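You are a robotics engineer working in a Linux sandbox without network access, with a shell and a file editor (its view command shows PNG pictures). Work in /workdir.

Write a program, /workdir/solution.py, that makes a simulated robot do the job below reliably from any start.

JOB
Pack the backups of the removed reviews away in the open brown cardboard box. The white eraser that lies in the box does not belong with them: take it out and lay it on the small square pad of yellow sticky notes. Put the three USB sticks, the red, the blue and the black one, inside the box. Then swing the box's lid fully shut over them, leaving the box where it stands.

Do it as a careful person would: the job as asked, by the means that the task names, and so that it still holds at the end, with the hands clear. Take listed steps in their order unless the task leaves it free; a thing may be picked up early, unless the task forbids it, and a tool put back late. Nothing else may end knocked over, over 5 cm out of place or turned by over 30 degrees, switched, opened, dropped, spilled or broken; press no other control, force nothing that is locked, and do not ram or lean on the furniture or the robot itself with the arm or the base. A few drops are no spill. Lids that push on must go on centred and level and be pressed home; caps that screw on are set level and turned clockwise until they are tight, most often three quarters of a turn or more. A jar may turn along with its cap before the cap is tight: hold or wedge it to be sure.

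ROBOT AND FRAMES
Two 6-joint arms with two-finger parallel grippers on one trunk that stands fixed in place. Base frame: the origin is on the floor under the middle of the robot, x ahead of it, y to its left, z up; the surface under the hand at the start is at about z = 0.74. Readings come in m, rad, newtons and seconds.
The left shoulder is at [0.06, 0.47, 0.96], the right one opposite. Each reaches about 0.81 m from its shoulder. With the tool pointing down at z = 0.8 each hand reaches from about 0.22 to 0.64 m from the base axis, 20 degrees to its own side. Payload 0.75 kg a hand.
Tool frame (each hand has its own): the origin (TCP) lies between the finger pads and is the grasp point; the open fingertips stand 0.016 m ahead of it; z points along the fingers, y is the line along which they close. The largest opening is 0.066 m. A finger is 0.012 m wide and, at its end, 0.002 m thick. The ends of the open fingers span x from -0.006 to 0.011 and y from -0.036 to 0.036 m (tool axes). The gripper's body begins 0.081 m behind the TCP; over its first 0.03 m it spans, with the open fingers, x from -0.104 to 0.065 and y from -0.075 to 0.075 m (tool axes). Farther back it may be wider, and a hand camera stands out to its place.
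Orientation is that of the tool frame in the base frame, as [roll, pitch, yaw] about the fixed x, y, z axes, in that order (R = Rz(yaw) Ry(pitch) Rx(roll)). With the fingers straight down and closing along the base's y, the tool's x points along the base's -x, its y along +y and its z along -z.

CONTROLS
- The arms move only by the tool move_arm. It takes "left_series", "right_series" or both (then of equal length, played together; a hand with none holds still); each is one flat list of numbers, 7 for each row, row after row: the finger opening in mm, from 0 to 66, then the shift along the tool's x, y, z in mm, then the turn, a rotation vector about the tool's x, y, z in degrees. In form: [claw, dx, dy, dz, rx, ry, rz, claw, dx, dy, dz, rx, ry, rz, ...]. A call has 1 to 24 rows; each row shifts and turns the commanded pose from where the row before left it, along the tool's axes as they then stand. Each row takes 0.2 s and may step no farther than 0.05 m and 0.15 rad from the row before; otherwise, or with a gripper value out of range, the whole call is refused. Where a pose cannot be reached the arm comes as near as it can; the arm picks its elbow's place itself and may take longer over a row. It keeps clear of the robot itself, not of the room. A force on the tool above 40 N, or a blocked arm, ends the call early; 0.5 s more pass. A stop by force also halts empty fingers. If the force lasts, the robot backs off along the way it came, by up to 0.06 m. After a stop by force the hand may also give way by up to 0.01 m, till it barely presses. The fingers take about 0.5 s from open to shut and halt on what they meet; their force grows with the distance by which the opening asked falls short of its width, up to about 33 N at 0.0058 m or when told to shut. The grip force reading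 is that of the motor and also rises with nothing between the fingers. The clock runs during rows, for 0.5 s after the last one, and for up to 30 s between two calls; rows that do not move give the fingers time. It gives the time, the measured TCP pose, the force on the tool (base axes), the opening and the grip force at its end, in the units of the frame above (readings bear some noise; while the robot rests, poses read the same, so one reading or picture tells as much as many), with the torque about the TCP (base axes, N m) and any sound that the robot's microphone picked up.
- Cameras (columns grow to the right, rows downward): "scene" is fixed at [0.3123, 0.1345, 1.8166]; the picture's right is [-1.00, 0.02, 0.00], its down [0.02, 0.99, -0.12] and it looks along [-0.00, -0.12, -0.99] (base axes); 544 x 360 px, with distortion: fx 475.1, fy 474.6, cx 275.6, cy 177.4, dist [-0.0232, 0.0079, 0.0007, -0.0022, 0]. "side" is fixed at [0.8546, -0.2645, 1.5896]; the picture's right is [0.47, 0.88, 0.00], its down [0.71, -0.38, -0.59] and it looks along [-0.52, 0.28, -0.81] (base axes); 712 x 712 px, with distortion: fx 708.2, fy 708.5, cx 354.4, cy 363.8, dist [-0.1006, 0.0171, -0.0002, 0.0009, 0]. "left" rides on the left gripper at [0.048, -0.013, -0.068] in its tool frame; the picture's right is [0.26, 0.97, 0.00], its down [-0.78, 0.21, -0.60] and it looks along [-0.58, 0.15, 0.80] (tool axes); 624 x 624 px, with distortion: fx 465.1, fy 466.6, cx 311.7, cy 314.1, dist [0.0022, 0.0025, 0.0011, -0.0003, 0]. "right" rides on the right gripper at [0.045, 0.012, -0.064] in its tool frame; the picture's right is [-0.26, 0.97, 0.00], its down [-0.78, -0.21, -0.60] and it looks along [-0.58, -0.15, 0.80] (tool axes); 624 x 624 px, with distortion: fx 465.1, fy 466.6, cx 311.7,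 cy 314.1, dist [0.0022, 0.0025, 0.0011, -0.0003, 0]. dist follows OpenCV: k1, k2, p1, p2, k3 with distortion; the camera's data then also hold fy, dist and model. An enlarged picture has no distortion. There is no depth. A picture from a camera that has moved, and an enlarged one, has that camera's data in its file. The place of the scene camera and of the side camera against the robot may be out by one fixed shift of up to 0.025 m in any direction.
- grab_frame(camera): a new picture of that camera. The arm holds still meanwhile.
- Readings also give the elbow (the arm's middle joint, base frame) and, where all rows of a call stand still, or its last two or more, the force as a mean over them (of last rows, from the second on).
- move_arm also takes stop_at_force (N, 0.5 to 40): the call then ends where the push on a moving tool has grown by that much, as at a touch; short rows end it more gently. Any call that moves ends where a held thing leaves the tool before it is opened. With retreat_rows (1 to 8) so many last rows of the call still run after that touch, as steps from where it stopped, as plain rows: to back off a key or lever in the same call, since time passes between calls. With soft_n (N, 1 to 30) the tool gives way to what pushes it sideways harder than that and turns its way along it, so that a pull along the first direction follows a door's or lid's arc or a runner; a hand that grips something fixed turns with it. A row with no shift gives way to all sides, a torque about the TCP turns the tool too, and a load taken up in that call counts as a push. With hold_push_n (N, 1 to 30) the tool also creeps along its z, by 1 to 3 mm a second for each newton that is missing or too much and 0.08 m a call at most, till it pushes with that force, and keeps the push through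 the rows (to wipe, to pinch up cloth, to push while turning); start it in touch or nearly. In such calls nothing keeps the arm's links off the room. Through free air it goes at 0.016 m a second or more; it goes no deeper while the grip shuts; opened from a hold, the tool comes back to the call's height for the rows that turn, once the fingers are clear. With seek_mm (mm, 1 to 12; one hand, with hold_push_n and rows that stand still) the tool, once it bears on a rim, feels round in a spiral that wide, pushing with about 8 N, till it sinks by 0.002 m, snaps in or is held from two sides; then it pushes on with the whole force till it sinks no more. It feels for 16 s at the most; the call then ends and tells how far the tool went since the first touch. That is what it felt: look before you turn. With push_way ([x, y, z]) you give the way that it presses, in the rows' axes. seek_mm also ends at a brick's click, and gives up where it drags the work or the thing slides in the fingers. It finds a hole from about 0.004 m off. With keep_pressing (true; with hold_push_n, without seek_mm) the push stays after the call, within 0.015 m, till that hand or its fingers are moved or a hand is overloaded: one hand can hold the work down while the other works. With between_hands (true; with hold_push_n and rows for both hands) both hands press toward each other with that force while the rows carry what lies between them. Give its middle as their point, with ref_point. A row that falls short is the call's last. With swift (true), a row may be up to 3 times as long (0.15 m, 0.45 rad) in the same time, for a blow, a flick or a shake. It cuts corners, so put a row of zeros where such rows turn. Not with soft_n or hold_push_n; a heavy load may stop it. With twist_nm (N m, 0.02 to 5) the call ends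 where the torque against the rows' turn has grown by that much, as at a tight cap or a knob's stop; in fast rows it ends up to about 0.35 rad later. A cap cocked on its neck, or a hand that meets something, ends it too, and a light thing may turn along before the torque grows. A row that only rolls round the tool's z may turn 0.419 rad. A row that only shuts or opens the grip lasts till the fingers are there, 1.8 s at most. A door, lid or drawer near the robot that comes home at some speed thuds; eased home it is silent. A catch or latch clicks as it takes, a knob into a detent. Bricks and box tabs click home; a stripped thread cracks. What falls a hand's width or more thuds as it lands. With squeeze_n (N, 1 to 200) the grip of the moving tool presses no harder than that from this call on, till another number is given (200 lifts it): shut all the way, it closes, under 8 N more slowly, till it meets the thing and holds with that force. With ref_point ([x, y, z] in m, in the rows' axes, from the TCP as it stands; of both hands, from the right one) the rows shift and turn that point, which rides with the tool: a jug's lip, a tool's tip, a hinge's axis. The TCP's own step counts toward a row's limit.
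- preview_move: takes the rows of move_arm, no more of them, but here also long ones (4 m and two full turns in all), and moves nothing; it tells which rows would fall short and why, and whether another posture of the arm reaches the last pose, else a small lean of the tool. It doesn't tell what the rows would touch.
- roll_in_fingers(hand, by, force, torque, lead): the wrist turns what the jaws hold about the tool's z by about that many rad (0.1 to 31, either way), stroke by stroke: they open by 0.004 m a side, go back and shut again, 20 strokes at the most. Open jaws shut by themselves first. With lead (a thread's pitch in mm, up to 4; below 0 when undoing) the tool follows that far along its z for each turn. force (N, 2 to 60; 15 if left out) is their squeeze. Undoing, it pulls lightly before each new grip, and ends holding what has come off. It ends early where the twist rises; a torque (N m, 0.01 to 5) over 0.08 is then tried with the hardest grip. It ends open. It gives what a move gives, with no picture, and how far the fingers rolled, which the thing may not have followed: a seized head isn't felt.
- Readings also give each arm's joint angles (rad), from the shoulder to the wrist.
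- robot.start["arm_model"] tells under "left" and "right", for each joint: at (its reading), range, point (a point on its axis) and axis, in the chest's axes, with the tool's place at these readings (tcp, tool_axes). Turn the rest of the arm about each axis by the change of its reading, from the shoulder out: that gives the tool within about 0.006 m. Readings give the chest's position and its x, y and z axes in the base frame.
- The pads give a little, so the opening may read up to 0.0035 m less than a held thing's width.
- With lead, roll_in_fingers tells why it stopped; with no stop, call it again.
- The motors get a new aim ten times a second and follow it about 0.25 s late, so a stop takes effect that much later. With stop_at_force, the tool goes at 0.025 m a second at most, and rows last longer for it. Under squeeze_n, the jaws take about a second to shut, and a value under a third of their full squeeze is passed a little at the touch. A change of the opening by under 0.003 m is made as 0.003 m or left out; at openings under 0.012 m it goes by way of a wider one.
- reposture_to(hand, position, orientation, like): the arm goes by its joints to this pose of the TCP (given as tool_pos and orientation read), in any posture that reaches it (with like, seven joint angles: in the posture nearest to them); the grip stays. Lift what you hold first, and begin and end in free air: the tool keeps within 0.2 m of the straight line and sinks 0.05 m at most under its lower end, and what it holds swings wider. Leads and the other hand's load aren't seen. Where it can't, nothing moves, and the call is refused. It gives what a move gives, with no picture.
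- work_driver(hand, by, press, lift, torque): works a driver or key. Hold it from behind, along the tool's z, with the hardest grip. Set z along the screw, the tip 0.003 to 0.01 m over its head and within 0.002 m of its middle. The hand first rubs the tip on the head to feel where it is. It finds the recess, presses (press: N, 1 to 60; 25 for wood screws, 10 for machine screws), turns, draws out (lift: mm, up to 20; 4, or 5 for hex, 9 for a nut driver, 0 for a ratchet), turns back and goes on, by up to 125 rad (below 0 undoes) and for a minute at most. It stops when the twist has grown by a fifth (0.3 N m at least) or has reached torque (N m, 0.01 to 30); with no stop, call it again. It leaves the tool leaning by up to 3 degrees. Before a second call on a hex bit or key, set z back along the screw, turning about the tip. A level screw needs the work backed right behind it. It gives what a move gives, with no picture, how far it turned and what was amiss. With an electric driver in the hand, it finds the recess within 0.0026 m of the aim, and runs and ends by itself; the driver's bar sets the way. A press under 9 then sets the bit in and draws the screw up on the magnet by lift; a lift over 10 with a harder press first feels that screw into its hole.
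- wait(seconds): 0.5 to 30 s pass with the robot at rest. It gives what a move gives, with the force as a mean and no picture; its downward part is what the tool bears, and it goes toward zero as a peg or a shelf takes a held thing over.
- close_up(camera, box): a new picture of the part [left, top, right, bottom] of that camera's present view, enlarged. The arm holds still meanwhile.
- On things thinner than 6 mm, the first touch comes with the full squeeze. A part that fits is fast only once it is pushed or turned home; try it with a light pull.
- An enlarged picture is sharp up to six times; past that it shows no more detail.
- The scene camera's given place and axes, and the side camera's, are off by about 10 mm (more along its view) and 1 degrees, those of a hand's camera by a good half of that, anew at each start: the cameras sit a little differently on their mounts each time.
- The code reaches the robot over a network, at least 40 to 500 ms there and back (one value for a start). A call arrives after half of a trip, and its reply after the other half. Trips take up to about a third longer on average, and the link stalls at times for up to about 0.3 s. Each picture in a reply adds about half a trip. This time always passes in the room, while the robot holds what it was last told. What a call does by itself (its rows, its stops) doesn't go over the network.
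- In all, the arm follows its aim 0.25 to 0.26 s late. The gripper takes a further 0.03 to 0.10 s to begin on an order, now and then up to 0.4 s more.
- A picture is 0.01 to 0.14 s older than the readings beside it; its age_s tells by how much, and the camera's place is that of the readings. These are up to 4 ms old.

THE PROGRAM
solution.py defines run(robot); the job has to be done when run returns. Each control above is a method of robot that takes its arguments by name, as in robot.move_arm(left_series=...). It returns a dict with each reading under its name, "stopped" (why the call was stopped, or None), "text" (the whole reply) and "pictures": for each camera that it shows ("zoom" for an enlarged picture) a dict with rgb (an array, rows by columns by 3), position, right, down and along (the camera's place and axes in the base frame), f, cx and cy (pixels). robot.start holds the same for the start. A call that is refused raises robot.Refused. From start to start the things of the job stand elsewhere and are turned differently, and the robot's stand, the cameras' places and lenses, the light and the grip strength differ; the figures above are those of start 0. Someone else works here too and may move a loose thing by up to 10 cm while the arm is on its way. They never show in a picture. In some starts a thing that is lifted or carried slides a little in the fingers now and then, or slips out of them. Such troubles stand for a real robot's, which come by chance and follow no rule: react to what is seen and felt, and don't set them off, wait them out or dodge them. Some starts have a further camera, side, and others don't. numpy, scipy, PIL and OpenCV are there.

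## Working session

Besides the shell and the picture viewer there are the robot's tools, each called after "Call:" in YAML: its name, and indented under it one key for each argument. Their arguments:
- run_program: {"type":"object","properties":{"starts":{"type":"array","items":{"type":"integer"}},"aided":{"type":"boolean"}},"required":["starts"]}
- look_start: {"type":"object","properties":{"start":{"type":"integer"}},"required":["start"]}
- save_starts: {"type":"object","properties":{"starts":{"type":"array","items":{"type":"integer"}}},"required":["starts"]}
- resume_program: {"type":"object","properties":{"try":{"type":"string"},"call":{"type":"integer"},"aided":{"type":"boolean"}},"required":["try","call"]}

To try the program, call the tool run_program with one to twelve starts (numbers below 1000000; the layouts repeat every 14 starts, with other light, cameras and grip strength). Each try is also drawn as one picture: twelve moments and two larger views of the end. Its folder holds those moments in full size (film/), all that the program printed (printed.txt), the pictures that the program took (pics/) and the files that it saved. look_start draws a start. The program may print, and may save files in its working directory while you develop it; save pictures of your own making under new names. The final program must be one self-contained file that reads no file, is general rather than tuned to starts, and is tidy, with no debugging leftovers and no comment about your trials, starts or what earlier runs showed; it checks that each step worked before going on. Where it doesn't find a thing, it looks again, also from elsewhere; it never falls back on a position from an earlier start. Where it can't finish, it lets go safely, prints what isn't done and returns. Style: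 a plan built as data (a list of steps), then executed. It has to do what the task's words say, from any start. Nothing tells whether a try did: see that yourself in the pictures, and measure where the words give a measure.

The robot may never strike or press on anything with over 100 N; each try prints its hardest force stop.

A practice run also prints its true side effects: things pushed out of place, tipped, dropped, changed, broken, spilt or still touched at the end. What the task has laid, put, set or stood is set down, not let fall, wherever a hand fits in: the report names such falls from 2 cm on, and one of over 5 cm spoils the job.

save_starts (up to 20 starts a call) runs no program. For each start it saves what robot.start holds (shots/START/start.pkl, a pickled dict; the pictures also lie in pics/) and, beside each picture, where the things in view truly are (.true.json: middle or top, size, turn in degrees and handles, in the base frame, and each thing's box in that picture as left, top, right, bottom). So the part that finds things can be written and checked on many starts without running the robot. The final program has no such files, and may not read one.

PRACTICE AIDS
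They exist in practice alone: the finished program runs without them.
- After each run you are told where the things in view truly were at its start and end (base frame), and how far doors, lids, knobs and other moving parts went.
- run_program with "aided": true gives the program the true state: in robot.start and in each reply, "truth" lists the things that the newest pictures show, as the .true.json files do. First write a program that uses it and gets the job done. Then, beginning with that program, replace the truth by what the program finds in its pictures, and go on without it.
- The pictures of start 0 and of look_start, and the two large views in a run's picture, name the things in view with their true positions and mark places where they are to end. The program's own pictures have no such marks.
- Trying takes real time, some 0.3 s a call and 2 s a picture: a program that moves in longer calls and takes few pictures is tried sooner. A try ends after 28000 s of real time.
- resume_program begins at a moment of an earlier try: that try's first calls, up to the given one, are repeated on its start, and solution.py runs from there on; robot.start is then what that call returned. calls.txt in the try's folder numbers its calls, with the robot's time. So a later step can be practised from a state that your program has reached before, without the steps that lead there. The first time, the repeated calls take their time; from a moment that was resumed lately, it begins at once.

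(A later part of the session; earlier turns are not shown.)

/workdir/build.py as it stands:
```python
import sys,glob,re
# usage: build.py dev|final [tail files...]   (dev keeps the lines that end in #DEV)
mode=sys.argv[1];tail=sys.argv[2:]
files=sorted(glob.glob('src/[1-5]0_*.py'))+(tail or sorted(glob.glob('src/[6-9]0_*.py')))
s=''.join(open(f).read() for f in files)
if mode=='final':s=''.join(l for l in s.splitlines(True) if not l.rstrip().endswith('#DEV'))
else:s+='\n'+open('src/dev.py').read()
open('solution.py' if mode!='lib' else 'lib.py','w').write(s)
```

```bash
cd /workdir && cat src/10_core.py src/50_arm.py
```

```text
"""Clear the eraser out of the cardboard box, pack the three USB sticks and shut the lid.

The outlines of the box and the small things are fitted in the pictures.  One filter
keeps their places together with the errors of the arms and the cameras, so every
picture also calibrates the robot.  Grips, set-downs and paths are chosen by their
clearance, and the job itself is the list of steps in PLAN at the end of the file.
"""
import collections
import contextlib
import copy
import functools
import itertools

import cv2
import numpy as np
from scipy.spatial.transform import Rotation

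# ---------------------------------------------------------------- sizes (m, rad)

DESK = 0.74
HANDS = ("left", "right")
STICKS = ("red stick", "blue stick", "black stick")
SIZE = {"eraser": (0.062, 0.022, 0.012), "pad": (0.076, 0.076, 0.010), "box": (0.172, 0.130, 0.074),
        **{name: (0.0455, 0.018, 0.009) for name in STICKS}}
ROUNDING = {"eraser": 0.002, "pad": 0.0, "box": 0.0, **{name: 0.004 for name in STICKS}}    # radius of the edges
PLUG = 0.0125                             # a stick's plug stands out this far from its coloured body
WALL, FLOOR = 0.003, 0.004                # thickness of the box's walls and floor
HINGE = np.array([0.0, 0.0665, 0.077])    # in the box's frame, whose x runs along the hinge
LID = ((-0.086, -0.134, -0.002), (0.086, 0.0, 0.0))         # corners, in the frame of the hinge
FLAP = ((-0.0763, -0.132, -0.019), (0.0763, -0.130, 0.0))
LID_OPEN = np.radians(105)
TIP = np.array([0.004, 0.0, 0.016])       # midway between the fingertips, in the tool frame
UP = np.array([0.0, 0.0, 1.0])


class Failed(Exception):
    """A step did not work; the text says what was seen or felt."""


# ---------------------------------------------------------------- geometry

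def turn(vector):
    """Rotation matrices for rotation vectors."""
    vector = np.asarray(vector, float)
    return cv2.Rodrigues(vector)[0] if vector.ndim == 1 else Rotation.from_rotvec(vector).as_matrix()


def about(axis, angle):
    """Rotation matrices about the coordinate axis 0, 1 or 2."""
    matrix = np.zeros(np.shape(angle) + (3, 3))
    i, j = (axis + 1) % 3, (axis + 2) % 3
    matrix[..., axis, axis] = 1
    matrix[..., i, i] = matrix[..., j, j] = np.cos(angle)
    matrix[..., j, i] = np.sin(angle)
    matrix[..., i, j] = -np.sin(angle)
    return matrix


def pose(position=(0, 0, 0), rotation=np.eye(3)):
    """4 x 4 poses from positions and rotation matrices."""
    position = np.asarray(position, float)
    out = np.zeros(np.broadcast_shapes(position.shape[:-1], rotation.shape[:-2]) + (4, 4))
    out[..., :3, :3], out[..., :3, 3], out[..., 3, 3] = rotation, position, 1
    return out


def shift(six):
    """The pose for a shift and a rotation vector."""
    return pose(six[:3], turn(six[3:]))


def moved(frame, offset):
    """The poses, shifted along the base's axes."""
    return pose(frame[..., :3, 3] + offset, frame[..., :3, :3])


def inverse(frame):
    back = np.swapaxes(frame[..., :3, :3], -1, -2)
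    return pose(-(back @ frame[..., :3, 3:])[..., 0], back)


def apply(frame, points):
    return np.asarray(points) @ np.swapaxes(frame[..., :3, :3], -1, -2) + frame[..., None, :3, 3]


def length(vectors):
    return np.linalg.norm(vectors, axis=-1)


def rotation_vector(matrix):
    return Rotation.from_matrix(matrix).as_rotvec()


def between(one, other, share):
    """The pose that share of the way from one pose to the other."""
    step = inverse(one) @ other
    return one @ shift(np.r_[step[:3, 3], rotation_vector(step[:3, :3])] * share)


def wrap(angle, period=2 * np.pi):
    return (angle + period / 2) % period - period / 2


def cuboid(low, high):
    return np.array(list(itertools.product(*zip(low, high))), float)


def upright(size):
    """The lowest and highest corner of a cuboid that stands on its frame's origin."""
    return (-size[0] / 2, -size[1] / 2, 0.0), (size[0] / 2, size[1] / 2, size[2])


def core(name):
    """The corners of the block that, grown by the thing's rounding, gives its shape."""
    low, high = upright(SIZE[name])
    return cuboid(np.add(low, ROUNDING[name]), np.subtract(high, ROUNDING[name]))


def lid_frame(angle):
    """The hinge's frame in that of the box, with the lid so far open."""
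    return pose(HINGE, about(0, -np.asarray(angle)))


def finger_corners(opening):
    """The eight corners of the tapering end of each finger, in the tool frame."""
    one = np.vstack([cuboid((-0.0012, 0.0002), (0.0088, 0.0017)), cuboid((-0.0212, 0.006), (0.020, 0.026))])
    one = np.c_[one + (0, opening / 2), np.repeat([TIP[2], -0.04], 4)]
    return np.vstack([one, one * (1, -1, 1)])


class Chain:
    """Kinematics of one arm, in closed form.  Angles count about the base's own senses."""

    def __init__(self, start, hand):
        model = start["arm_model"][hand]
        points = np.array(model["point"])
        upper, fore = points[3] - points[1], points[5] - points[3]
        self.shoulder = points[1] + start["chest position"]
        self.upper, self.fore, self.palm = length(upper), length(fore), length(model["tcp"] - points[5])
        self.reach = self.upper + self.fore
        crank = np.arccos(upper[2] / self.upper) - model["at"][1]
        limits = np.delete(model["range"], 2, axis=0) + np.array([0, crank, -crank, 0, 0, 0])[:, None]
        spare = np.array([0.2, 0.05, 0.1, 0.2, 0.1, 0.15])
        self.low, self.high = limits[:, 0] + spare, limits[:, 1] - spare

    def wrist(self, tool):
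        """From the shoulder to the wrist."""
        return tool[..., :3, 3] - self.palm * tool[..., :3, 2] - self.shoulder

    def solve(self, tool):
        """Joint angles for tool poses, elbow up."""
        wrist = self.wrist(tool)
        span = np.clip(length(wrist), 0.05, self.reach - 1e-5)
        azimuth = np.arctan2(wrist[..., 1], wrist[..., 0])
        slope = np.arctan2(length(wrist[..., :2]), wrist[..., 2])
        rise = np.arccos((self.upper ** 2 + span ** 2 - self.fore ** 2) / (2 * self.upper * span))
        drop = np.arccos((self.fore ** 2 + span ** 2 - self.upper ** 2) / (2 * self.fore * span))
        m = np.swapaxes(about(2, azimuth) @ about(1, slope + drop), -1, -2) @ tool[..., :3, :3]
        return np.stack([azimuth, slope - rise, rise + drop, np.arctan2(m[..., 1, 2], m[..., 0, 2]),
                         np.arccos(np.clip(m[..., 2, 2], -1, 1)), np.arctan2(m[..., 2, 1], -m[..., 2, 0])], -1)

    def links(self, q):
        """Poses of the forearm and the wrist link, both at the wrist's middle, and of the tool."""
        upper = about(2, q[..., 0]) @ about(1, q[..., 1])
        fore = upper @ about(1, q[..., 2]) @ about(2, q[..., 3])
        palm = fore @ about(1, q[..., 4])
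        wrist = self.shoulder + self.upper * upper[..., 2] + self.fore * fore[..., 2]
        return pose(wrist, fore), pose(wrist, palm), pose(wrist + self.palm * palm[..., 2], palm @ about(2, q[..., 5]))

    def tool(self, q):
        return self.links(q)[2]

    def strain(self, q):
        """How far the angles lie outside the range in which the arm works well; 0 inside it."""
        low = np.maximum(self.low, (-1.9, -1.0, 0.30, -1.5, 0.35, -np.pi))
        high = np.minimum(self.high, (1.9, np.pi, 2.6, 1.5, np.pi, np.pi))
        return (np.maximum(low - q, 0) + np.maximum(q - high, 0)).sum(-1)


# ---------------------------------------------------------------- moving

class Stopped(Failed):
    """The robot ended a move early."""


class Arm:
    """Drives one arm along paths of joint angles, allowing for the friction and softness of its joints."""

    def __init__(self, robot, world, hand, arms):
        self.robot, self.world, self.hand, self.chain, self.arms = robot, world, hand, world.chain[hand], arms
        self.note(robot.start)
        self.aim, self.goal, self.opening = self.read, self.q, 0.066
        self.sense = np.zeros(6)    # the way each joint last moved, -1 to 1
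        self.trim = np.zeros(6)     # what is added to the commands to cancel the joints' lasting errors

    def note(self, reply):
        self.read = read_tool(reply, self.hand)
        self.q = self.chain.solve(self.read)
        self.width = reply[self.hand + "_gripper_width"]
        self.force = np.array(reply.get(self.hand + "_mean force", reply[self.hand + "_ft_force"]))  #DEV

    @property
    def tool(self):
        return self.world.true_tool(self.hand, self.read)

    def command(self, q):
        """The pose to ask for so that the joints come to rest at q.  The shoulder's drag and sag grow with the reach."""
        reach = self.chain.upper * np.sin(q[1]) + self.chain.fore * np.sin(q[1] + q[2])
        drag = np.array([0.003, 0.004 + 0.033 * reach, 0.006, 0.003, 0.004, 0.004])
        return self.chain.tool(q + drag * self.sense - (0, 0.027 * reach, 0, 0, 0, 0) + self.trim)

    def play(self, aims, still=0):
        """Sends the commanded poses as rows."""
        aims = list(aims)
        aims += [aims[-1] if aims else self.aim] * still
        for first in range(0, len(aims), 24):
            series = []
            for aim in aims[first:first + 24]:
                step = inverse(self.aim) @ aim
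                series += [1000 * self.opening, *(1000 * step[:3, 3]), *np.degrees(rotation_vector(step[:3, :3]))]
                self.aim = aim
            reply = self.robot.move_arm(**{self.hand + "_series": [float(value) for value in series]})
            self.note(reply)
            HOOK(self, reply)  #DEV
            if reply["stopped"]:
                for arm in self.arms.values():
                    arm.note(reply)
                    arm.aim = arm.read
                raise Stopped(reply["stopped"])

    def follow(self, path, pace=0.04, still=0):
        """Goes through the joint angles.  Near full reach friction alone can stop it by force: it goes on while it gets on."""
        before, left = self.q, np.inf
        while True:
            try:
                return self.sweep(path, pace, still)
            except Stopped as stop:
                if "force" not in str(stop) or self.q[2] > 0.9 or length(path[-1] - self.q) > left - 0.01:
                    raise
            passed = length(np.vstack([before, path]) - self.q).argmin()
            path, pace, left = path[min(passed, len(path) - 1):], min(pace, 0.015), length(path[-1] - self.q)

    def sweep(self, path, pace, still):
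        """Goes through the joint angles in one sweep that eases in and out, at most pace metres a row."""
        path = np.vstack([self.q, path])
        fine = np.vstack([np.linspace(a, b, 25)[1:] for a, b in zip(path, path[1:])])
        aims, before = [self.aim], self.q
        for q in fine:
            self.sense = np.clip(self.sense + (q - before) / 0.002, -1, 1)
            aims.append(self.command(q))
            before = q
        aims = np.array(aims)
        steps = inverse(aims[:-1]) @ aims[1:]
        effort = np.maximum(length(steps[:, :3, 3]) / pace, length(rotation_vector(steps[:, :3, :3])) / min(4 * pace, 0.13))
        effort = np.r_[0, np.cumsum(effort + 1e-9)]
        rows = int(np.ceil(effort[-1] + 1.2 * min(effort[-1] / 2, 1)))
        speed = np.minimum(np.minimum(np.arange(rows) + 1, rows - np.arange(rows)) / 2, 1) if rows > 2 else np.ones(rows)
        places = np.interp(np.cumsum(speed) / speed.sum() * effort[-1], effort, np.arange(len(effort)))
        whole = np.minimum(places.astype(int), len(steps) - 1)
        self.goal = path[-1]
        self.play([between(aims[k], aims[k + 1], place - k) for k, place in zip(whole, places)], still)

    def miss(self):
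        """How far the fingertips and the gripper's body are from where they should be."""
        marks = apply(self.chain.tool(np.stack([self.q, self.goal])), [TIP, (0, 0.07, -0.08), (0, -0.07, -0.08)])
        return marks[0] - marks[1]

    def settle(self, within=0.001):
        """Corrects what is left of the error, in free air."""
        for _ in range(5):
            if length(self.miss()).max() < within:
                break
            error = self.goal - self.q
            agreed = np.sign(error) * self.sense > 0.5
            self.trim = np.clip(self.trim + np.clip(error, -0.02, 0.02) * np.where(agreed, 0.8, 0.3), -0.035, 0.035)
            self.follow([self.goal], still=1)
        LOG("settle", _, np.round(self.miss()[0] * 1000, 1), np.round(self.trim * 1000))  #DEV

    def line(self, tool, pace=0.02, still=1):
        """Takes the tool straight to a true pose."""
        poses = np.array([between(self.tool, tool, k / 4) for k in range(1, 5)])
        self.follow(self.world.joints(self.hand, poses), pace, still)

    def travel(self, q, room, pace):
        """Goes round what is in the way to these joint angles."""
        for corner in plan_path(room, self.q, q, max(self.opening, self.width)) if room else [q]:
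            self.follow([corner], pace, corner is q)

    def descend(self, tool):
        """Goes straight down to a true pose in short stages, and no farther if the arm is held back."""
        begin = self.tool
        stages = int(np.ceil(length(tool[:3, 3] - begin[:3, 3]) / 0.028))
        for stage in range(1, stages + 1):
            self.line(between(begin, tool, stage / stages), 0.012, 0)
            if self.miss()[0, 2] > 0.014:
                raise Failed("the hand was held back on its way down")

    def touch_down(self, tool, press=0.001):
        """Goes the last millimetres down till the tool is there or rests on something.  Returns the height left."""
        trim = self.trim.copy()
        self.line(moved(tool, -press * UP), 0.006)
        for _ in range(2):
            short = self.miss()[0, 2]
            LOG("touch", np.round(self.miss()[0] * 1000, 1), self.force)  #DEV
            if short < press + 0.0012:
                break
            self.trim += (self.goal - self.q) * min(1, 0.004 / short)
            self.follow([self.goal], still=1)
            if self.miss()[0, 2] > short - 0.0008:
                break
        LOG("down", np.round(self.miss()[0] * 1000, 1), self.force)  #DEV
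        self.trim = trim
        return self.miss()[0, 2] - press

    def grip(self, opening, rows=3):
        """Sets the fingers' opening while the arm rests without pushing any way."""
        self.opening, self.sense = opening, np.zeros(6)
        for _ in range(3):
            with contextlib.suppress(Stopped):
                return self.play([self.command(self.q)], rows - 1)
```

```bash
cd /workdir && cat src/40_plan.py
```

```text
# ---------------------------------------------------------------- clearance

def skin(corners, spacing):
    """Points over the surface of a block with eight corners, given in mm or as cuboid() orders them."""
    block = np.reshape(corners, (2, 2, 2, 3))
    counts = [2 + int(length(np.diff(block, axis=k)).max() / spacing) for k in range(3)]
    grid = np.stack(np.meshgrid(*[np.linspace(0, 1, n) for n in counts], indexing="ij"), -1).reshape(-1, 3)
    grid = grid[((grid == 0) | (grid == 1)).any(1)]
    return np.einsum("ni,nj,nk,ijkc->nc", *np.stack([1 - grid.T, grid.T], -1), block)


def taper(front, back, spacing):
    """The skin between two rectangles, each (x0, x1, y0, y1, z) in mm."""
    corners = [(x, y, end[4]) for end in (front, back) for x in end[:2] for y in end[2:4]]
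    return skin(np.array(corners) / 1000, spacing)


FINGER = np.vstack([taper((-1.2, 8.8, 0.2, 1.7, 16), (-21, 20, 6, 26, -40), 0.009),
                    taper((-24, 24, 6, 27, -47), (-28, 28, 6, 28, -56), 0.015),
                    taper((-21, 21, 6, 27, -64), (-21, 21, 6, 27, -75), 0.025)])
GRIPPER = np.vstack([taper((-19, 19, -76, 76, -75), (-27, 27, -76, 76, -98), 0.012),
                     taper((-40, 40, -20, 20, -95), (-30, 30, -24, 24, -135), 0.018),
                     taper((-106, -50, -27, 27, -90), (-106, -35, -27, 27, -145), 0.018)])
WRIST_LINK = taper((-30, 30, -32, 32, 70), (-20, 20, -32, 32, -20), 0.018)
FOREARM = np.vstack([taper((-25, 25, -32, 32, 15), (-25, 25, -32, 32, -110), 0.018),
                     taper((-18, 18, -18, 18, -120), (-18, 18, -18, 18, -280), 0.019)])
PLATFORM = ((-0.3, -0.7, 0.70), (0.205, 0.7, 0.865))


def block_distance(points, low, high):
    """Signed distance of points from a block along the axes."""
    low, high = np.float32(low), np.float32(high)
    x, y, z = (np.abs(points[..., k] - (low[k] + high[k]) / 2) - (high[k] - low[k]) / 2 for k in range(3))
    outside = np.sqrt(np.maximum(x, 0) ** 2 + np.maximum(y, 0) ** 2 + np.maximum(z, 0) ** 2)
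    return outside + np.minimum(np.maximum(np.maximum(x, y), z), 0)


def wall_distance(points, inside):
    """Signed distance from the box's walls for points in its frame; beyond the walls all counts as solid."""
    if not inside:
        return block_distance(points, *upright(SIZE["box"]))
    flat = np.minimum(*(SIZE["box"][k] / 2 - WALL - np.abs(points[..., k]) for k in range(2)))
    above = points[..., 2] - SIZE["box"][2]
    return np.hypot(np.maximum(flat, 0), np.maximum(above, 0)) + np.minimum(np.maximum(flat, above), 0)


def full_size(name):
    """A thing's size, with room for a stick's plug at either end."""
    return np.array(SIZE[name]) + (2 * PLUG * (name in STICKS), 0, 0)


def seen_from(frame, points):
    return apply(np.float32(inverse(frame)), points)


def arm_hull(world, hand, q):
    """Corners of blocks that hold the gripper and the forearm."""
    fore, _, tool = world.links(hand, q)
    return np.vstack([apply(tool, cuboid((-0.12, -0.09, -0.22), (0.08, 0.09, -0.06))),
                      apply(tool, cuboid((-0.04, -0.07, -0.06), (0.04, 0.07, 0.03))),
                      apply(fore, cuboid((-0.05, -0.05, -0.35), (0.05, 0.05, 0.04)))])


class Room:
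    """Measures how near one arm, and what it holds, comes to the things round it."""

    def __init__(self, world, hand, held=None, grip=None, ignore=(), inside=None):
        self.world, self.hand, self.inside = world, hand, inside
        self.lid = np.array(LID)
        if inside is not None:
            self.lid[int(inside), 2] = 0.03 if inside else -0.03
        lens = world.mount[hand] @ pose((0, 0, -0.012))
        self.gripper = np.vstack([GRIPPER, apply(lens, skin(cuboid([-0.009] * 3, [0.009] * 3), 0.012))])
        self.load = np.zeros((0, 3)) if held is None else apply(grip, skin(cuboid(*upright(full_size(held))), 0.012))
        others = [name for name in ("eraser", "pad") + STICKS if name in world and name != held and name not in ignore]
        self.things = [(name, world.frame(name)) for name in others]

    def points(self, q, opening, load=None):
        """Points of the load and fingers, and of the rest of the arm."""
        fore, palm, tool = map(np.float32, self.world.links(self.hand, q))
        finger = FINGER + np.multiply.outer(np.asarray(opening) / 2, (0, 1, 0))[..., None, :]
        near = [apply(tool, np.float32(part)) for part in (self.load if load is None else load, finger, finger * (1, -1, 1))]
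        far = [apply(frame, np.float32(part)) for frame, part in ((tool, self.gripper), (palm, WRIST_LINK), (fore, FOREARM))]
        return np.concatenate(near, -2), np.concatenate(far, -2)

    def gaps(self, q, opening, load=None):
        """The least distances from the box's walls, its lid, the furniture and the small things."""
        near, far = self.points(q, opening, load)
        both, box = np.concatenate([near, far], -2), self.world.frame("box")
        walls = wall_distance(seen_from(box, both), self.inside).min(-1)
        local = seen_from(box @ lid_frame(self.world["box"][3]), both)
        cover = np.minimum(block_distance(local, *self.lid), block_distance(local, *FLAP)).min(-1)
        furniture = np.minimum(far[..., 2].min(-1) - DESK - 0.02, block_distance(both[..., ::3, :], *PLATFORM).min(-1))
        things = np.ones(walls.shape)
        for name, frame in self.things:
            low, high = upright(full_size(name))
            if (length(near[..., 0, :] - frame[:3, 3]) < 0.15).any():
                things = np.minimum(things, block_distance(seen_from(frame, near), low - 0.05 * UP, high).min(-1))
        return np.stack([walls, cover, furniture, things], -1)

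    def height(self, q, opening):
        """How high the lowest point of fingers and load is over the desk."""
        return self.points(q, opening)[0][..., 2].min(-1) - DESK


def crowding(gap):
    """The cost of coming so near to something."""
    return np.exp(-np.maximum(gap, 0) / 0.004) * 10 + np.exp(-np.maximum(gap, 0) / 0.015) * 2 + np.maximum(-gap, 0) * 4000


def awkwardness(world, hand, q):
    """The cost of postures: barred beyond the joints' range, and worse with a straight elbow, which feels forces badly."""
    return 400 * world.strain(hand, q) + 10 * np.maximum(0.9 - q[..., 2], 0) ** 2 + 200 * np.maximum(0.6 - q[..., 2], 0) ** 2


def minimise(cost, low, high, quick, start=None):
    """Searches a box of parameters by differential evolution.  quick is a cheap part of the cost, to sift by."""
    random = np.random.default_rng(0)
    low, high = np.array(low, float), np.array(high, float)
    if start is None:
        pool = random.uniform(low, high, (8000, len(low)))
        pool = pool[np.argsort(quick(pool) + random.uniform(0, 40, 8000))[:500]]
    else:
        pool = np.clip(start + random.normal(0, 0.03, (30, len(low))) * (high - low) * (np.arange(30) > 0)[:, None], low, high)
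    costs = cost(pool)
    for count in np.linspace(70, 20, 70).astype(int)[0 if start is None else 55:]:
        order = np.argsort(costs)[:count]
        pool, costs = pool[order], costs[order]
        leader, one, other = (pool[random.integers(n, size=count)] for n in (count // 4, count, count))
        young = pool + random.uniform(0.4, 0.9, (count, 1)) * (leader - pool + one - other) * (random.random(pool.shape) < 0.85)
        young = np.where(young < low, (pool + low) / 2, np.where(young > high, (pool + high) / 2, young))
        hopeful = np.flatnonzero(quick(young) < costs)
        if len(hopeful):
            young_costs = cost(young[hopeful])
            better = young_costs < costs[hopeful]
            pool[hopeful[better]], costs[hopeful[better]] = young[hopeful[better]], young_costs[better]
    return pool[costs.argmin()], costs.min()


def plan_path(room, begin, end, opening):
    """Joint angles from begin to end, by way of up to two corners, clear of things, low, and with a load over the desk."""
    world, hand, random = room.world, room.hand, np.random.default_rng(1)
    ends, loaded = np.stack([begin, end]), len(room.load) > 0
    tools = world.links(hand, ends)[2]
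    at_ends = np.minimum(room.gaps(ends, opening).min(-1), room.height(ends, opening) - 0.03)

    def badness(corners):
        legs = []
        for a, b in zip(corners, corners[1:]):
            legs.append(np.linspace(a, b, 2 + int(np.abs((b - a) * (0.6, 0.6, 0.35, 0.2, 0.2, 0.08)).sum() / 0.02)))
        q = np.vstack(legs)
        tool = world.links(hand, q)[2]
        way = np.r_[0, np.cumsum(length(np.diff(apply(tool, [(0, 0, 0), (-0.08, 0, -0.1)]), axis=0)).max(-1))]
        wanted = np.minimum(0.035, np.minimum(at_ends[0] + 0.25 * way, at_ends[1] + 0.25 * (way[-1] - way)) - 0.003)
        gap = np.minimum(room.gaps(q, opening).min(-1), room.height(q, opening) - 0.03)
        short = np.maximum(wanted - gap, 0).max()
        exposed = np.maximum(tool[:, 2, 3].max() - DESK - 0.15, 0) + 4 * loaded * np.maximum(0.33 - tool[:, 0, 3], 0).mean()
        return 60 * short + way[-1] + 0.05 * (len(corners) + awkwardness(world, hand, np.array(corners)).sum()) + exposed, short

    def corner(share):
        tool = world.links(hand, begin + share * (end - begin))[2]
        inward = world.chain[hand].shoulder[:2] - tool[:2, 3]
        offset = np.r_[inward / length(inward) * random.uniform(0, 0.09) + random.normal(0, 0.03, 2), 0]
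        offset[2] = random.uniform(min(tools[:, 2, 3].min(), DESK + 0.2), DESK + 0.33) - tool[2, 3]
        return world.joints(hand, moved(tool, offset))

    best = [begin, end]
    cost, short = badness(best)
    for trial in range(600):
        if short <= 0 and (len(best) == 2 or trial > 90) or short < 0.006 and trial > 250:
            break
        if trial % 2 and trial > 40 and len(best) > 2:
            middle = [q + random.normal(0, 0.05, 6) for q in best[1:-1]]
        else:
            middle = [corner(share) for share in ([random.random()] if random.random() < 0.4 else random.uniform((0, 0.7), (0.3, 1)))]
        if max(world.strain(hand, q) for q in middle) == 0:
            trial_cost, trial_short = badness([begin, *middle, end])
            if trial_cost < cost:
                best, cost, short = [begin, *middle, end], trial_cost, trial_short
    LOG("path", len(best), "short %.4f" % short, "trials", trial)  #DEV
    return best[1:]


def pointing_down(yaw, lean=(0.0, 0.0)):
    """Tool rotations with the fingers down and the wrist leaning toward the base's x and y by lean."""
    lean = np.asarray(lean, float)
    tilt = np.stack([-lean[..., 1], lean[..., 0], np.zeros(lean.shape[:-1])], -1)
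    return turn(tilt) @ about(2, yaw) @ about(1, np.pi)


def plan_view(world, hand, points, distance, roll=None, lowest=DESK + 0.28):
    """Joint angles at which the hand's camera sees the points from above, clear of the fingers."""
    middle, mount = np.mean(points, axis=0), world.mount[hand]
    room = Room(world, hand) if "box" in world else None

    def joints(p):
        rotation = pointing_down(p[:, 0], p[:, 1:3])
        ray = np.c_[p[:, 3:5], np.ones(len(p))]
        aim = apply(mount, ray / length(ray)[:, None] * p[:, 5:6] * distance)
        return world.joints(hand, pose(middle - (rotation @ aim[..., None])[..., 0], rotation))

    def quick(p):
        q = joints(p)
        tool = world.links(hand, q)[2]
        seen = apply(inverse(tool @ mount), points)
        x, y = np.moveaxis(seen[..., :2] / np.maximum(seen[..., 2:], 0.01), -1, 0)
        outside = np.maximum(np.maximum(np.abs(x), np.abs(y)) - 0.58, 0) + np.maximum(np.minimum(np.abs(x) - 0.2, y + 0.28), 0)
        sight = tool[:, :3, 3] + tool[:, :3, :3] @ mount[:3, 3] - middle
        return (awkwardness(world, hand, q) / 4 + 30 * outside.mean(-1) + 200 * np.maximum(lowest - tool[:, 2, 3], 0)
                + 100 * np.maximum(0.24 - tool[:, 0, 3], 0) + 6 * (length(sight[:, :2]) / length(sight)) ** 2
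                + 2 * length(p[:, 1:3]) ** 2 + 3 * (p[:, 5] - 1) ** 2 + 3 * np.abs(q[:, 5] - (roll or 0)) * (0.1 if roll is None else 1))

    def cost(p):
        return quick(p) + (crowding(room.gaps(joints(p), 0.066).min(-1) - 0.03) if room and lowest < DESK + 0.27 else 0)

    return joints(minimise(cost, (-np.pi, -0.6, -0.6, -0.3, -0.5, 0.8), (np.pi, 0.6, 0.6, 0.3, 0.1, 1.6), quick)[0][None])[0]


APPROACH = np.array([0.0, 0.2, 0.55, 1.0])    # shares of the way up from a grip or a set-down that are checked


def fingertips(opening):
    """The outer corners of the two fingertips, in the tool frame."""
    return TIP + cuboid((-0.005, -1), (0.005, 1))[:, [0, 1, 1]] * np.stack(
        np.broadcast_arrays(1, np.asarray(opening) / 2 + 0.002, 0), -1)[..., None, :]


def column(world, hand, tool, offset):
    """Joint angles along the straight way from the tool's poses to those shifted by offset."""
    return world.joints(hand, moved(tool[:, None], APPROACH[:, None] * offset[:, None]))


def hold(along, pitch, height=0.002):
    """A thing's pose in the tool frame, gripped so far along it with the fingers so much pitched."""
    tip = np.stack(np.broadcast_arrays(along, 0, height + 0.005 * np.abs(np.sin(pitch))), -1)
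    return pose(TIP) @ inverse(pose(tip, about(1, np.pi + pitch)))


class Stance:
    """A tool pose at a thing's level, and the straight way up from it."""

    tool = offset = rise = yaw = None

    def orient(self, world, name, start):
        """The thing's pose, taken the same way round as in the stance that this one starts from."""
        self.yaw = world[name][2] if start is None else start.yaw + wrap(world[name][2] - start.yaw, np.pi)
        return pose(world.frame(name)[:3, 3], about(2, self.yaw))

    def above(self, height):
        return moved(self.tool, self.offset * height / self.rise)


class Grasp(Stance):
    """The best way for a hand to take a thing: tool pose, opening, way up, and the thing's pose in the hand."""

    def __init__(self, world, hand, name, pitch=None, start=None):
        size, room = SIZE[name], Room(world, hand, ignore=[name], inside=world.in_box(world[name]))
        rise = self.rise = 0.095 if room.inside else 0.07
        pitch = self.pitch = pitch if start is None else start.pitch
        frame = self.orient(world, name, start)

        def unpack(p):
            side, along, across, skew, tilt, roll, spare = p[:, :7].T
            height = (size[1] + spare + 0.004) / 2 * np.abs(np.sin(roll))
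            grip = hold(along, tilt, height)
            tool = frame @ pose(np.outer(across, (0, 1, 0)), about(2, np.pi * (side > 0)))
            tool = tool @ pose(np.c_[along, 0 * along, height], about(2, skew) @ about(0, roll))
            return tool @ pose(-np.c_[along, 0 * along, height]) @ inverse(grip), size[1] + spare, np.c_[p[:, 7:], 0 * side + rise], grip

        def quick(p):
            tool, _, offset, _ = unpack(p)
            _, along, across, skew, tilt, roll, spare = p[:, :7].T
            free = (spare - size[1] * (1 / np.cos(skew) - 1)) / 2 - np.abs(across) - 0.005 * np.abs(np.sin(skew))
            sideways = np.abs(np.einsum("nk,nk->n", offset, tool[:, :3, 1])) * size[2] / rise
            upper_tip = (size[1] + spare / 2 + 0.002) * np.abs(np.sin(roll)) / size[2]    # how high on the thing it grips
            return (awkwardness(world, hand, column(world, hand, tool, offset)).max(-1) + 0.6 * crowding(free - sideways)
                    + (along / 0.012) ** 2 + (across / 0.008) ** 2 + (skew / 0.25) ** 2 + 6 * upper_tip ** 2 + 60 * upper_tip ** 4
                    + (tilt / 0.6) ** 2 + (0 if pitch is None else (tilt - pitch) ** 2 / 0.05) + (length(p[:, 7:]) / 0.05) ** 2)

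        def cost(p):
            tool, opening, offset, _ = unpack(p)
            gaps = room.gaps(column(world, hand, tool, offset), opening[:, None]).min(1)
            return quick(p) + crowding(gaps) @ (1, 1, 1, 0.6)

        limit = np.array([1, 0.35 * size[0], 0.008, 0.33, 0.8, 0.3, 0.03, 0.06, 0.06])
        self.p, self.cost = minimise(cost, np.where(np.arange(9) == 6, 0.008, -limit), limit, quick, start and start.p)
        self.tool, self.opening, self.offset, self.grip = (part[0] for part in unpack(self.p[None]))
        self.gaps = room.gaps(column(world, hand, self.tool[None], self.offset[None]), self.opening).min(1)[0]  #DEV


class Drag(Stance):
    """The best way to slide a thing out of a tight place, with the shut fingertips pressed on its top."""

    opening = 0.0

    def __init__(self, world, hand, name, start=None):
        size, room = SIZE[name], Room(world, hand, ignore=[name], inside=world.in_box(world[name]))
        rise = self.rise = 0.085 if room.inside else 0.06
        frame = self.orient(world, name, start)

        def grasp_after(stroke):
            after = world.copy()
            after.lay(name, moved(frame, stroke))
            return Grasp(after, hand, name).cost if after.in_box(after[name]) == room.inside else np.inf

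        def unpack(p):
            tip = apply(frame, np.c_[p[:, 0], 0 * p[:, 0], 0 * p[:, 0] + size[2]])
            return pose(tip, pointing_down(p[:, 1], p[:, 2:4])) @ pose(-TIP), np.c_[p[:, 4:], 0 * p[:, 0] + rise]

        def joints(p):
            tool, offset = unpack(p)
            return np.concatenate([column(world, hand, end, offset) for end in (tool, moved(tool, self.stroke))], 1)

        def quick(p):
            return (awkwardness(world, hand, joints(p)).max(-1) + (p[:, 0] / 0.012) ** 2
                    + (length(p[:, 2:4]) / 0.5) ** 2 + (length(p[:, 4:]) / 0.05) ** 2)

        if start is None:
            strokes = 0.032 * about(2, np.arange(8) * np.pi / 4)[:, :, 0]
            costs = [grasp_after(stroke) for stroke in strokes]
            self.stroke, self.grasp_cost = strokes[np.argmin(costs)], min(costs)
        else:
            self.stroke = start.stroke
        limit = np.array([0.35 * size[0], np.pi, 0.7, 0.7, 0.06, 0.06])
        self.p, self.cost = minimise(lambda p: quick(p) + crowding(room.gaps(joints(p), 0.0).min(1)) @ (1, 1, 1, 0.3),
                                     -limit, limit, quick, start and start.p)
        self.tool, self.offset = (part[0] for part in unpack(self.p[None]))
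        self.gaps = room.gaps(joints(self.p[None]), 0.0).min(1)[0]  #DEV


class SetDown(Stance):
    """The best way to lay a held thing on the pad, in the box or on the desk for the other hand.

    Without a grip, it also chooses how the fingers had best be pitched against the thing.
    """

    def __init__(self, world, hand, name, target, grip=None, start=None):
        size, room = SIZE[name], Room(world, hand, ignore=[name, target], inside=target == "box")
        body = skin(cuboid(*upright(full_size(name))), 0.018)
        self.opening = size[1] + 0.007
        if target == "box":
            frame, span, rise = world.frame("box") @ pose(FLOOR * UP), (0.055, 0.035), 0.095
            room.things += [(stick, world.frame("box") @ world.reserved[stick]) for stick, _ in room.things
                            if stick in world.reserved and not world.in_box(world[stick])]
        elif target == "pad":
            frame, span, rise = world.frame("pad") @ pose(SIZE["pad"][2] * UP), (0.004, 0.004), 0.06
        else:
            frame, span, rise = pose((0.44, 0.0, DESK)), (0.085, 0.25), 0.06
        helper = world.chain[other_hand(hand)].shoulder

        def unpack(p):
            held = hold(0.0, p[:, 7]) if grip is None else np.broadcast_to(grip, (len(p), 4, 4))
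            tool = frame @ pose(p[:, :3] * (1, 1, 0), about(2, p[:, 2]) @ about(1, p[:, 3]) @ about(0, p[:, 4])) @ inverse(held)
            lowest = np.minimum(apply(tool @ held, cuboid(*upright(size)))[..., 2].min(-1),
                                apply(tool, fingertips(size[1]))[..., 2].min(-1))
            return moved(tool, np.outer(frame[2, 3] - lowest, UP)), np.c_[p[:, 5:7], 0 * lowest + rise], held

        def preference(p):
            """The middle of the pad or the box; on the desk a place near the other hand."""
            if target != "desk":
                return length(p[:, :2] / span) ** 2 * (1 if target == "pad" else 0.2)
            point = apply(frame, p[:, :3] * (1, 1, 0))
            toward = (helper - point)[:, :2]
            cramped = np.maximum(0.08 - block_distance(seen_from(world.frame("box"), point), *upright(SIZE["box"])), 0)
            return (40 * np.maximum(length(toward) - 0.55, 0) + (cramped / 0.02) ** 2
                    + 2 * np.sin(p[:, 2] - np.arctan2(toward[:, 1], toward[:, 0])) ** 2)

        def quick(p):
            tool, offset, _ = unpack(p)
            return (awkwardness(world, hand, column(world, hand, tool, offset)).max(-1) + preference(p)
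                    + (length(p[:, 3:5]) / 0.17) ** 2 + (length(p[:, 5:7]) / 0.05) ** 2 + (p[:, 7] / 0.5) ** 2)

        def gaps(p):
            tool, offset, held = unpack(p)
            return room.gaps(column(world, hand, tool, offset), self.opening, apply(held, body)[:, None]).min(1)

        weights, limit = (1, 1, 1, 0.3 if room.inside else 2), np.array([*span, 4.0, 0.4, 0.4, 0.05, 0.05, 0.7 * (grip is None)])
        self.p, self.cost = minimise(lambda p: quick(p) + crowding(gaps(p)) @ weights, -limit, limit, quick, start)
        self.tool, self.offset, held = (part[0] for part in unpack(self.p[None]))
        self.place, self.pitch, self.rise = self.tool @ held, self.p[7], rise
        self.gaps = gaps(self.p[None])[0]  #DEV


def keep_room(world):
    """Shares out the box's floor among the sticks, so that the first ones leave room for the last."""
    world.reserved = {}
    for name in 2 * [name for name in STICKS[::-1] if name in world]:
        nearest = nearest_hand(world[name])
        down = SetDown(world, nearest, name, "box")
        if down.cost > 12:
            down = min(down, SetDown(world, other_hand(nearest), name, "box"), key=lambda down: down.cost)
        world.reserved[name] = inverse(world.frame("box")) @ down.place


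def reaches(world, hand, name):
    return length(world[name][:2] - world.chain[hand].shoulder[:2]) < 0.78


def plan_route(world, name, target, hands):
    """Chooses the hand, its grasp and where it takes the thing: to the target, or to the desk for the other hand."""
    options, hands = [], sorted(hands, key=lambda hand: hand != nearest_hand(world[name]))

    def route(hand, place):
        grasp = Grasp(world, hand, name, SetDown(world, hand, name, place).pitch)
        return grasp, SetDown(world, hand, name, place, grasp.grip)

    for hand in hands:
        if reaches(world, hand, name) and reaches(world, hand, target):
            grasp, down = route(hand, target)
            options.append((grasp.cost + down.cost, hand, grasp, target))
            LOG("route", hand, "%.1f %.1f" % (grasp.cost, down.cost), grasp.gaps, down.gaps)  #DEV
            if down.cost < 8 and grasp.cost < 14:
                return options[-1][1:]
    for hand in hands if len(hands) > 1 else ():
        if reaches(world, hand, name) and reaches(world, other_hand(hand), target):
            grasp, down = route(hand, "desk")
            if grasp.cost + down.cost + 6 < min([np.inf] + [option[0] for option in options]):
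                after = world.copy()
                after.lay(name, down.place)
                second = Grasp(after, other_hand(hand), name).cost + SetDown(after, other_hand(hand), name, target).cost
                options.append((grasp.cost + down.cost + second + 2, hand, grasp, "desk"))
                LOG("relay", hand, "%.1f %.1f %.1f" % (grasp.cost, down.cost, second), after[name])  #DEV
    if not options:
        raise Failed(f"the {name} or the {target} is out of reach")
    return min(options, key=lambda option: option[0])[1:]


class LidSweep:
    """The best way for the shut fingers to push the lid from behind along its arc: joint angles on the way."""

    def __init__(self, world, hand):
        self.hand, box, room, first = hand, world.frame("box"), Room(world, hand), max(world["box"][3], 0.15)
        fingers = np.vstack([FINGER, FINGER * (1, -1, 1)])
        fingers = fingers[fingers[:, 2] > -0.045]

        def tools(p, angles):
            lid = box @ lid_frame(angles)
            share = (angles / LID_OPEN)[:, None]
            lean = p[:, None, 3:5] * share + p[:, None, 5:7] * (1 - share)
            rotation = pointing_down(np.repeat(p[:, 2], len(angles)), lean.reshape(-1, 2)).reshape(len(p), -1, 3, 3)
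            tip = apply(lid, np.c_[p[:, 0], -p[:, 1], 0 * p[:, 0]]).swapaxes(0, 1)
            tool = pose(tip, rotation) @ pose(-TIP)
            local = apply(np.float32(inverse(lid) @ tool), np.float32(fingers))
            depth = np.where(local[..., 1] > LID[0][1] - 0.003, -local[..., 2], 0).max(-1)
            return moved(tool, depth[..., None] * lid[:, :3, 2]), depth

        def way(p, count):
            angles = np.linspace(first, 0, count)
            tool, depth = tools(p, angles)
            behind = moved(tool[:, :1], 0.022 * (box @ lid_frame(first))[:3, 2])
            poses = np.concatenate([behind, tool, moved(tool[:, -1:], 0.04 * UP)], 1)
            return world.joints(hand, poses), np.r_[first, angles, 0], depth

        def quick(p):
            q = world.joints(hand, pose(apply(box @ lid_frame(first), np.c_[p[:, 0], -p[:, 1], 0 * p[:, 0] + 0.03]),
                                        pointing_down(p[:, 2], p[:, 3:5])) @ pose(-TIP))
            return (400 * world.strain(hand, q) + (p[:, 0] / 0.04) ** 2 + ((p[:, 1] - 0.11) / 0.008) ** 2
                    + (length(p[:, 3:5]) / 0.6) ** 2 + (length(p[:, 5:7]) / 0.4) ** 2)

        def cost(p):
            q, angles, depth = way(p, 5)
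            far = room.points(q, 0.0)[1]
            local = apply(np.float32(inverse(box @ lid_frame(angles))), far)
            gap = np.minimum(block_distance(local, *LID).min((1, 2)), block_distance(far, *PLATFORM).min((1, 2)))
            return (quick(p) + awkwardness(world, hand, q).max(-1) + 10 * np.abs(np.diff(q, axis=1)).max((1, 2)) ** 2
                    + crowding(gap - 0.01) + (depth.max(-1) / 0.012) ** 2)

        self.p, self.cost = minimise(cost, (-0.06, 0.09, -np.pi, -0.9, -0.9, -0.7, -0.7), (0.06, 0.12, np.pi, 0.9, 0.9, 0.7, 0.7), quick)
        q = way(self.p[None], 2 + int(first / 0.16))[0][0]
        self.behind, self.arc, self.above = q[0], q[1:-1], q[-1]
        self.depth = way(self.p[None], 5)[2]  #DEV
```

```bash
cd /workdir && python3 build.py lib /dev/null && ls runs/014_start67/pics | grep png | sed -n 12,24p | tr '\n' ' '; ls runs/014_start64/pics | grep png | sed -n 12,24p | tr '\n' ' '; grep -n "cover pad\|PROBLEM" runs/014_start64/log.txt | head -30
```

```text
021_left.png 025_left.png 037_left.png 043_left.png 048_left.png 054_scene.png 055_side.png 057_left.png 060_left.png 062_left.png 065_left.png 069_left.png 074_scene.png 021_left.png 025_left.png 037_left.png 050_left.png 055_left.png 061_scene.png 062_side.png 064_left.png 067_left.png 069_left.png 071_left.png 074_left.png 079_scene.png 14:[24] cover pad 1.07
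34:[30] cover pad 1.00
61:[71] cover pad 0.39
63:[71] PROBLEM the pad is not where it was
75:[89] cover pad 1.01
82:[95] cover pad 0.33
84:[95] PROBLEM the pad is not where it was
96:[113] cover pad 1.01
103:[119] cover pad 0.22
105:[119] PROBLEM the pad is not where it was
117:[136] cover pad 1.01
124:[142] cover pad 0.23
126:[142] PROBLEM the pad is not where it was
138:[160] cover pad 1.01
145:[166] cover pad 0.23
147:[166] PROBLEM the pad is not where it was
159:[184] cover pad 1.01
166:[190] cover pad 0.22
168:[190] PROBLEM the pad is not where it was
180:[208] cover pad 1.01
187:[215] cover pad 0.23
189:[215] PROBLEM the pad is not where it was
201:[233] cover pad 1.01
208:[239] cover pad 0.22
210:[239] PROBLEM the pad is not where it was
222:[257] cover pad 1.01
229:[263] cover pad 0.23
231:[263] PROBLEM the pad is not where it was
235:[268] PROBLEM stopped in row 11 (left hand): the held thing left the tool; the commanded pose is now the measured one
```

```bash
cd /workdir && python3 vw.py runs/014_start67 v/a.png 4 400 48 54 57 60 62 65 69 25 && python3 vw.py runs/014_start64 v/b.png 4 400 55 61 71 74 && python3 -c "
import cv2,numpy as np
cv2.imwrite('v/a.png',np.vstack([cv2.imread('v/a.png'),cv2.imread('v/b.png')]))"
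```

```text
(no output)
```

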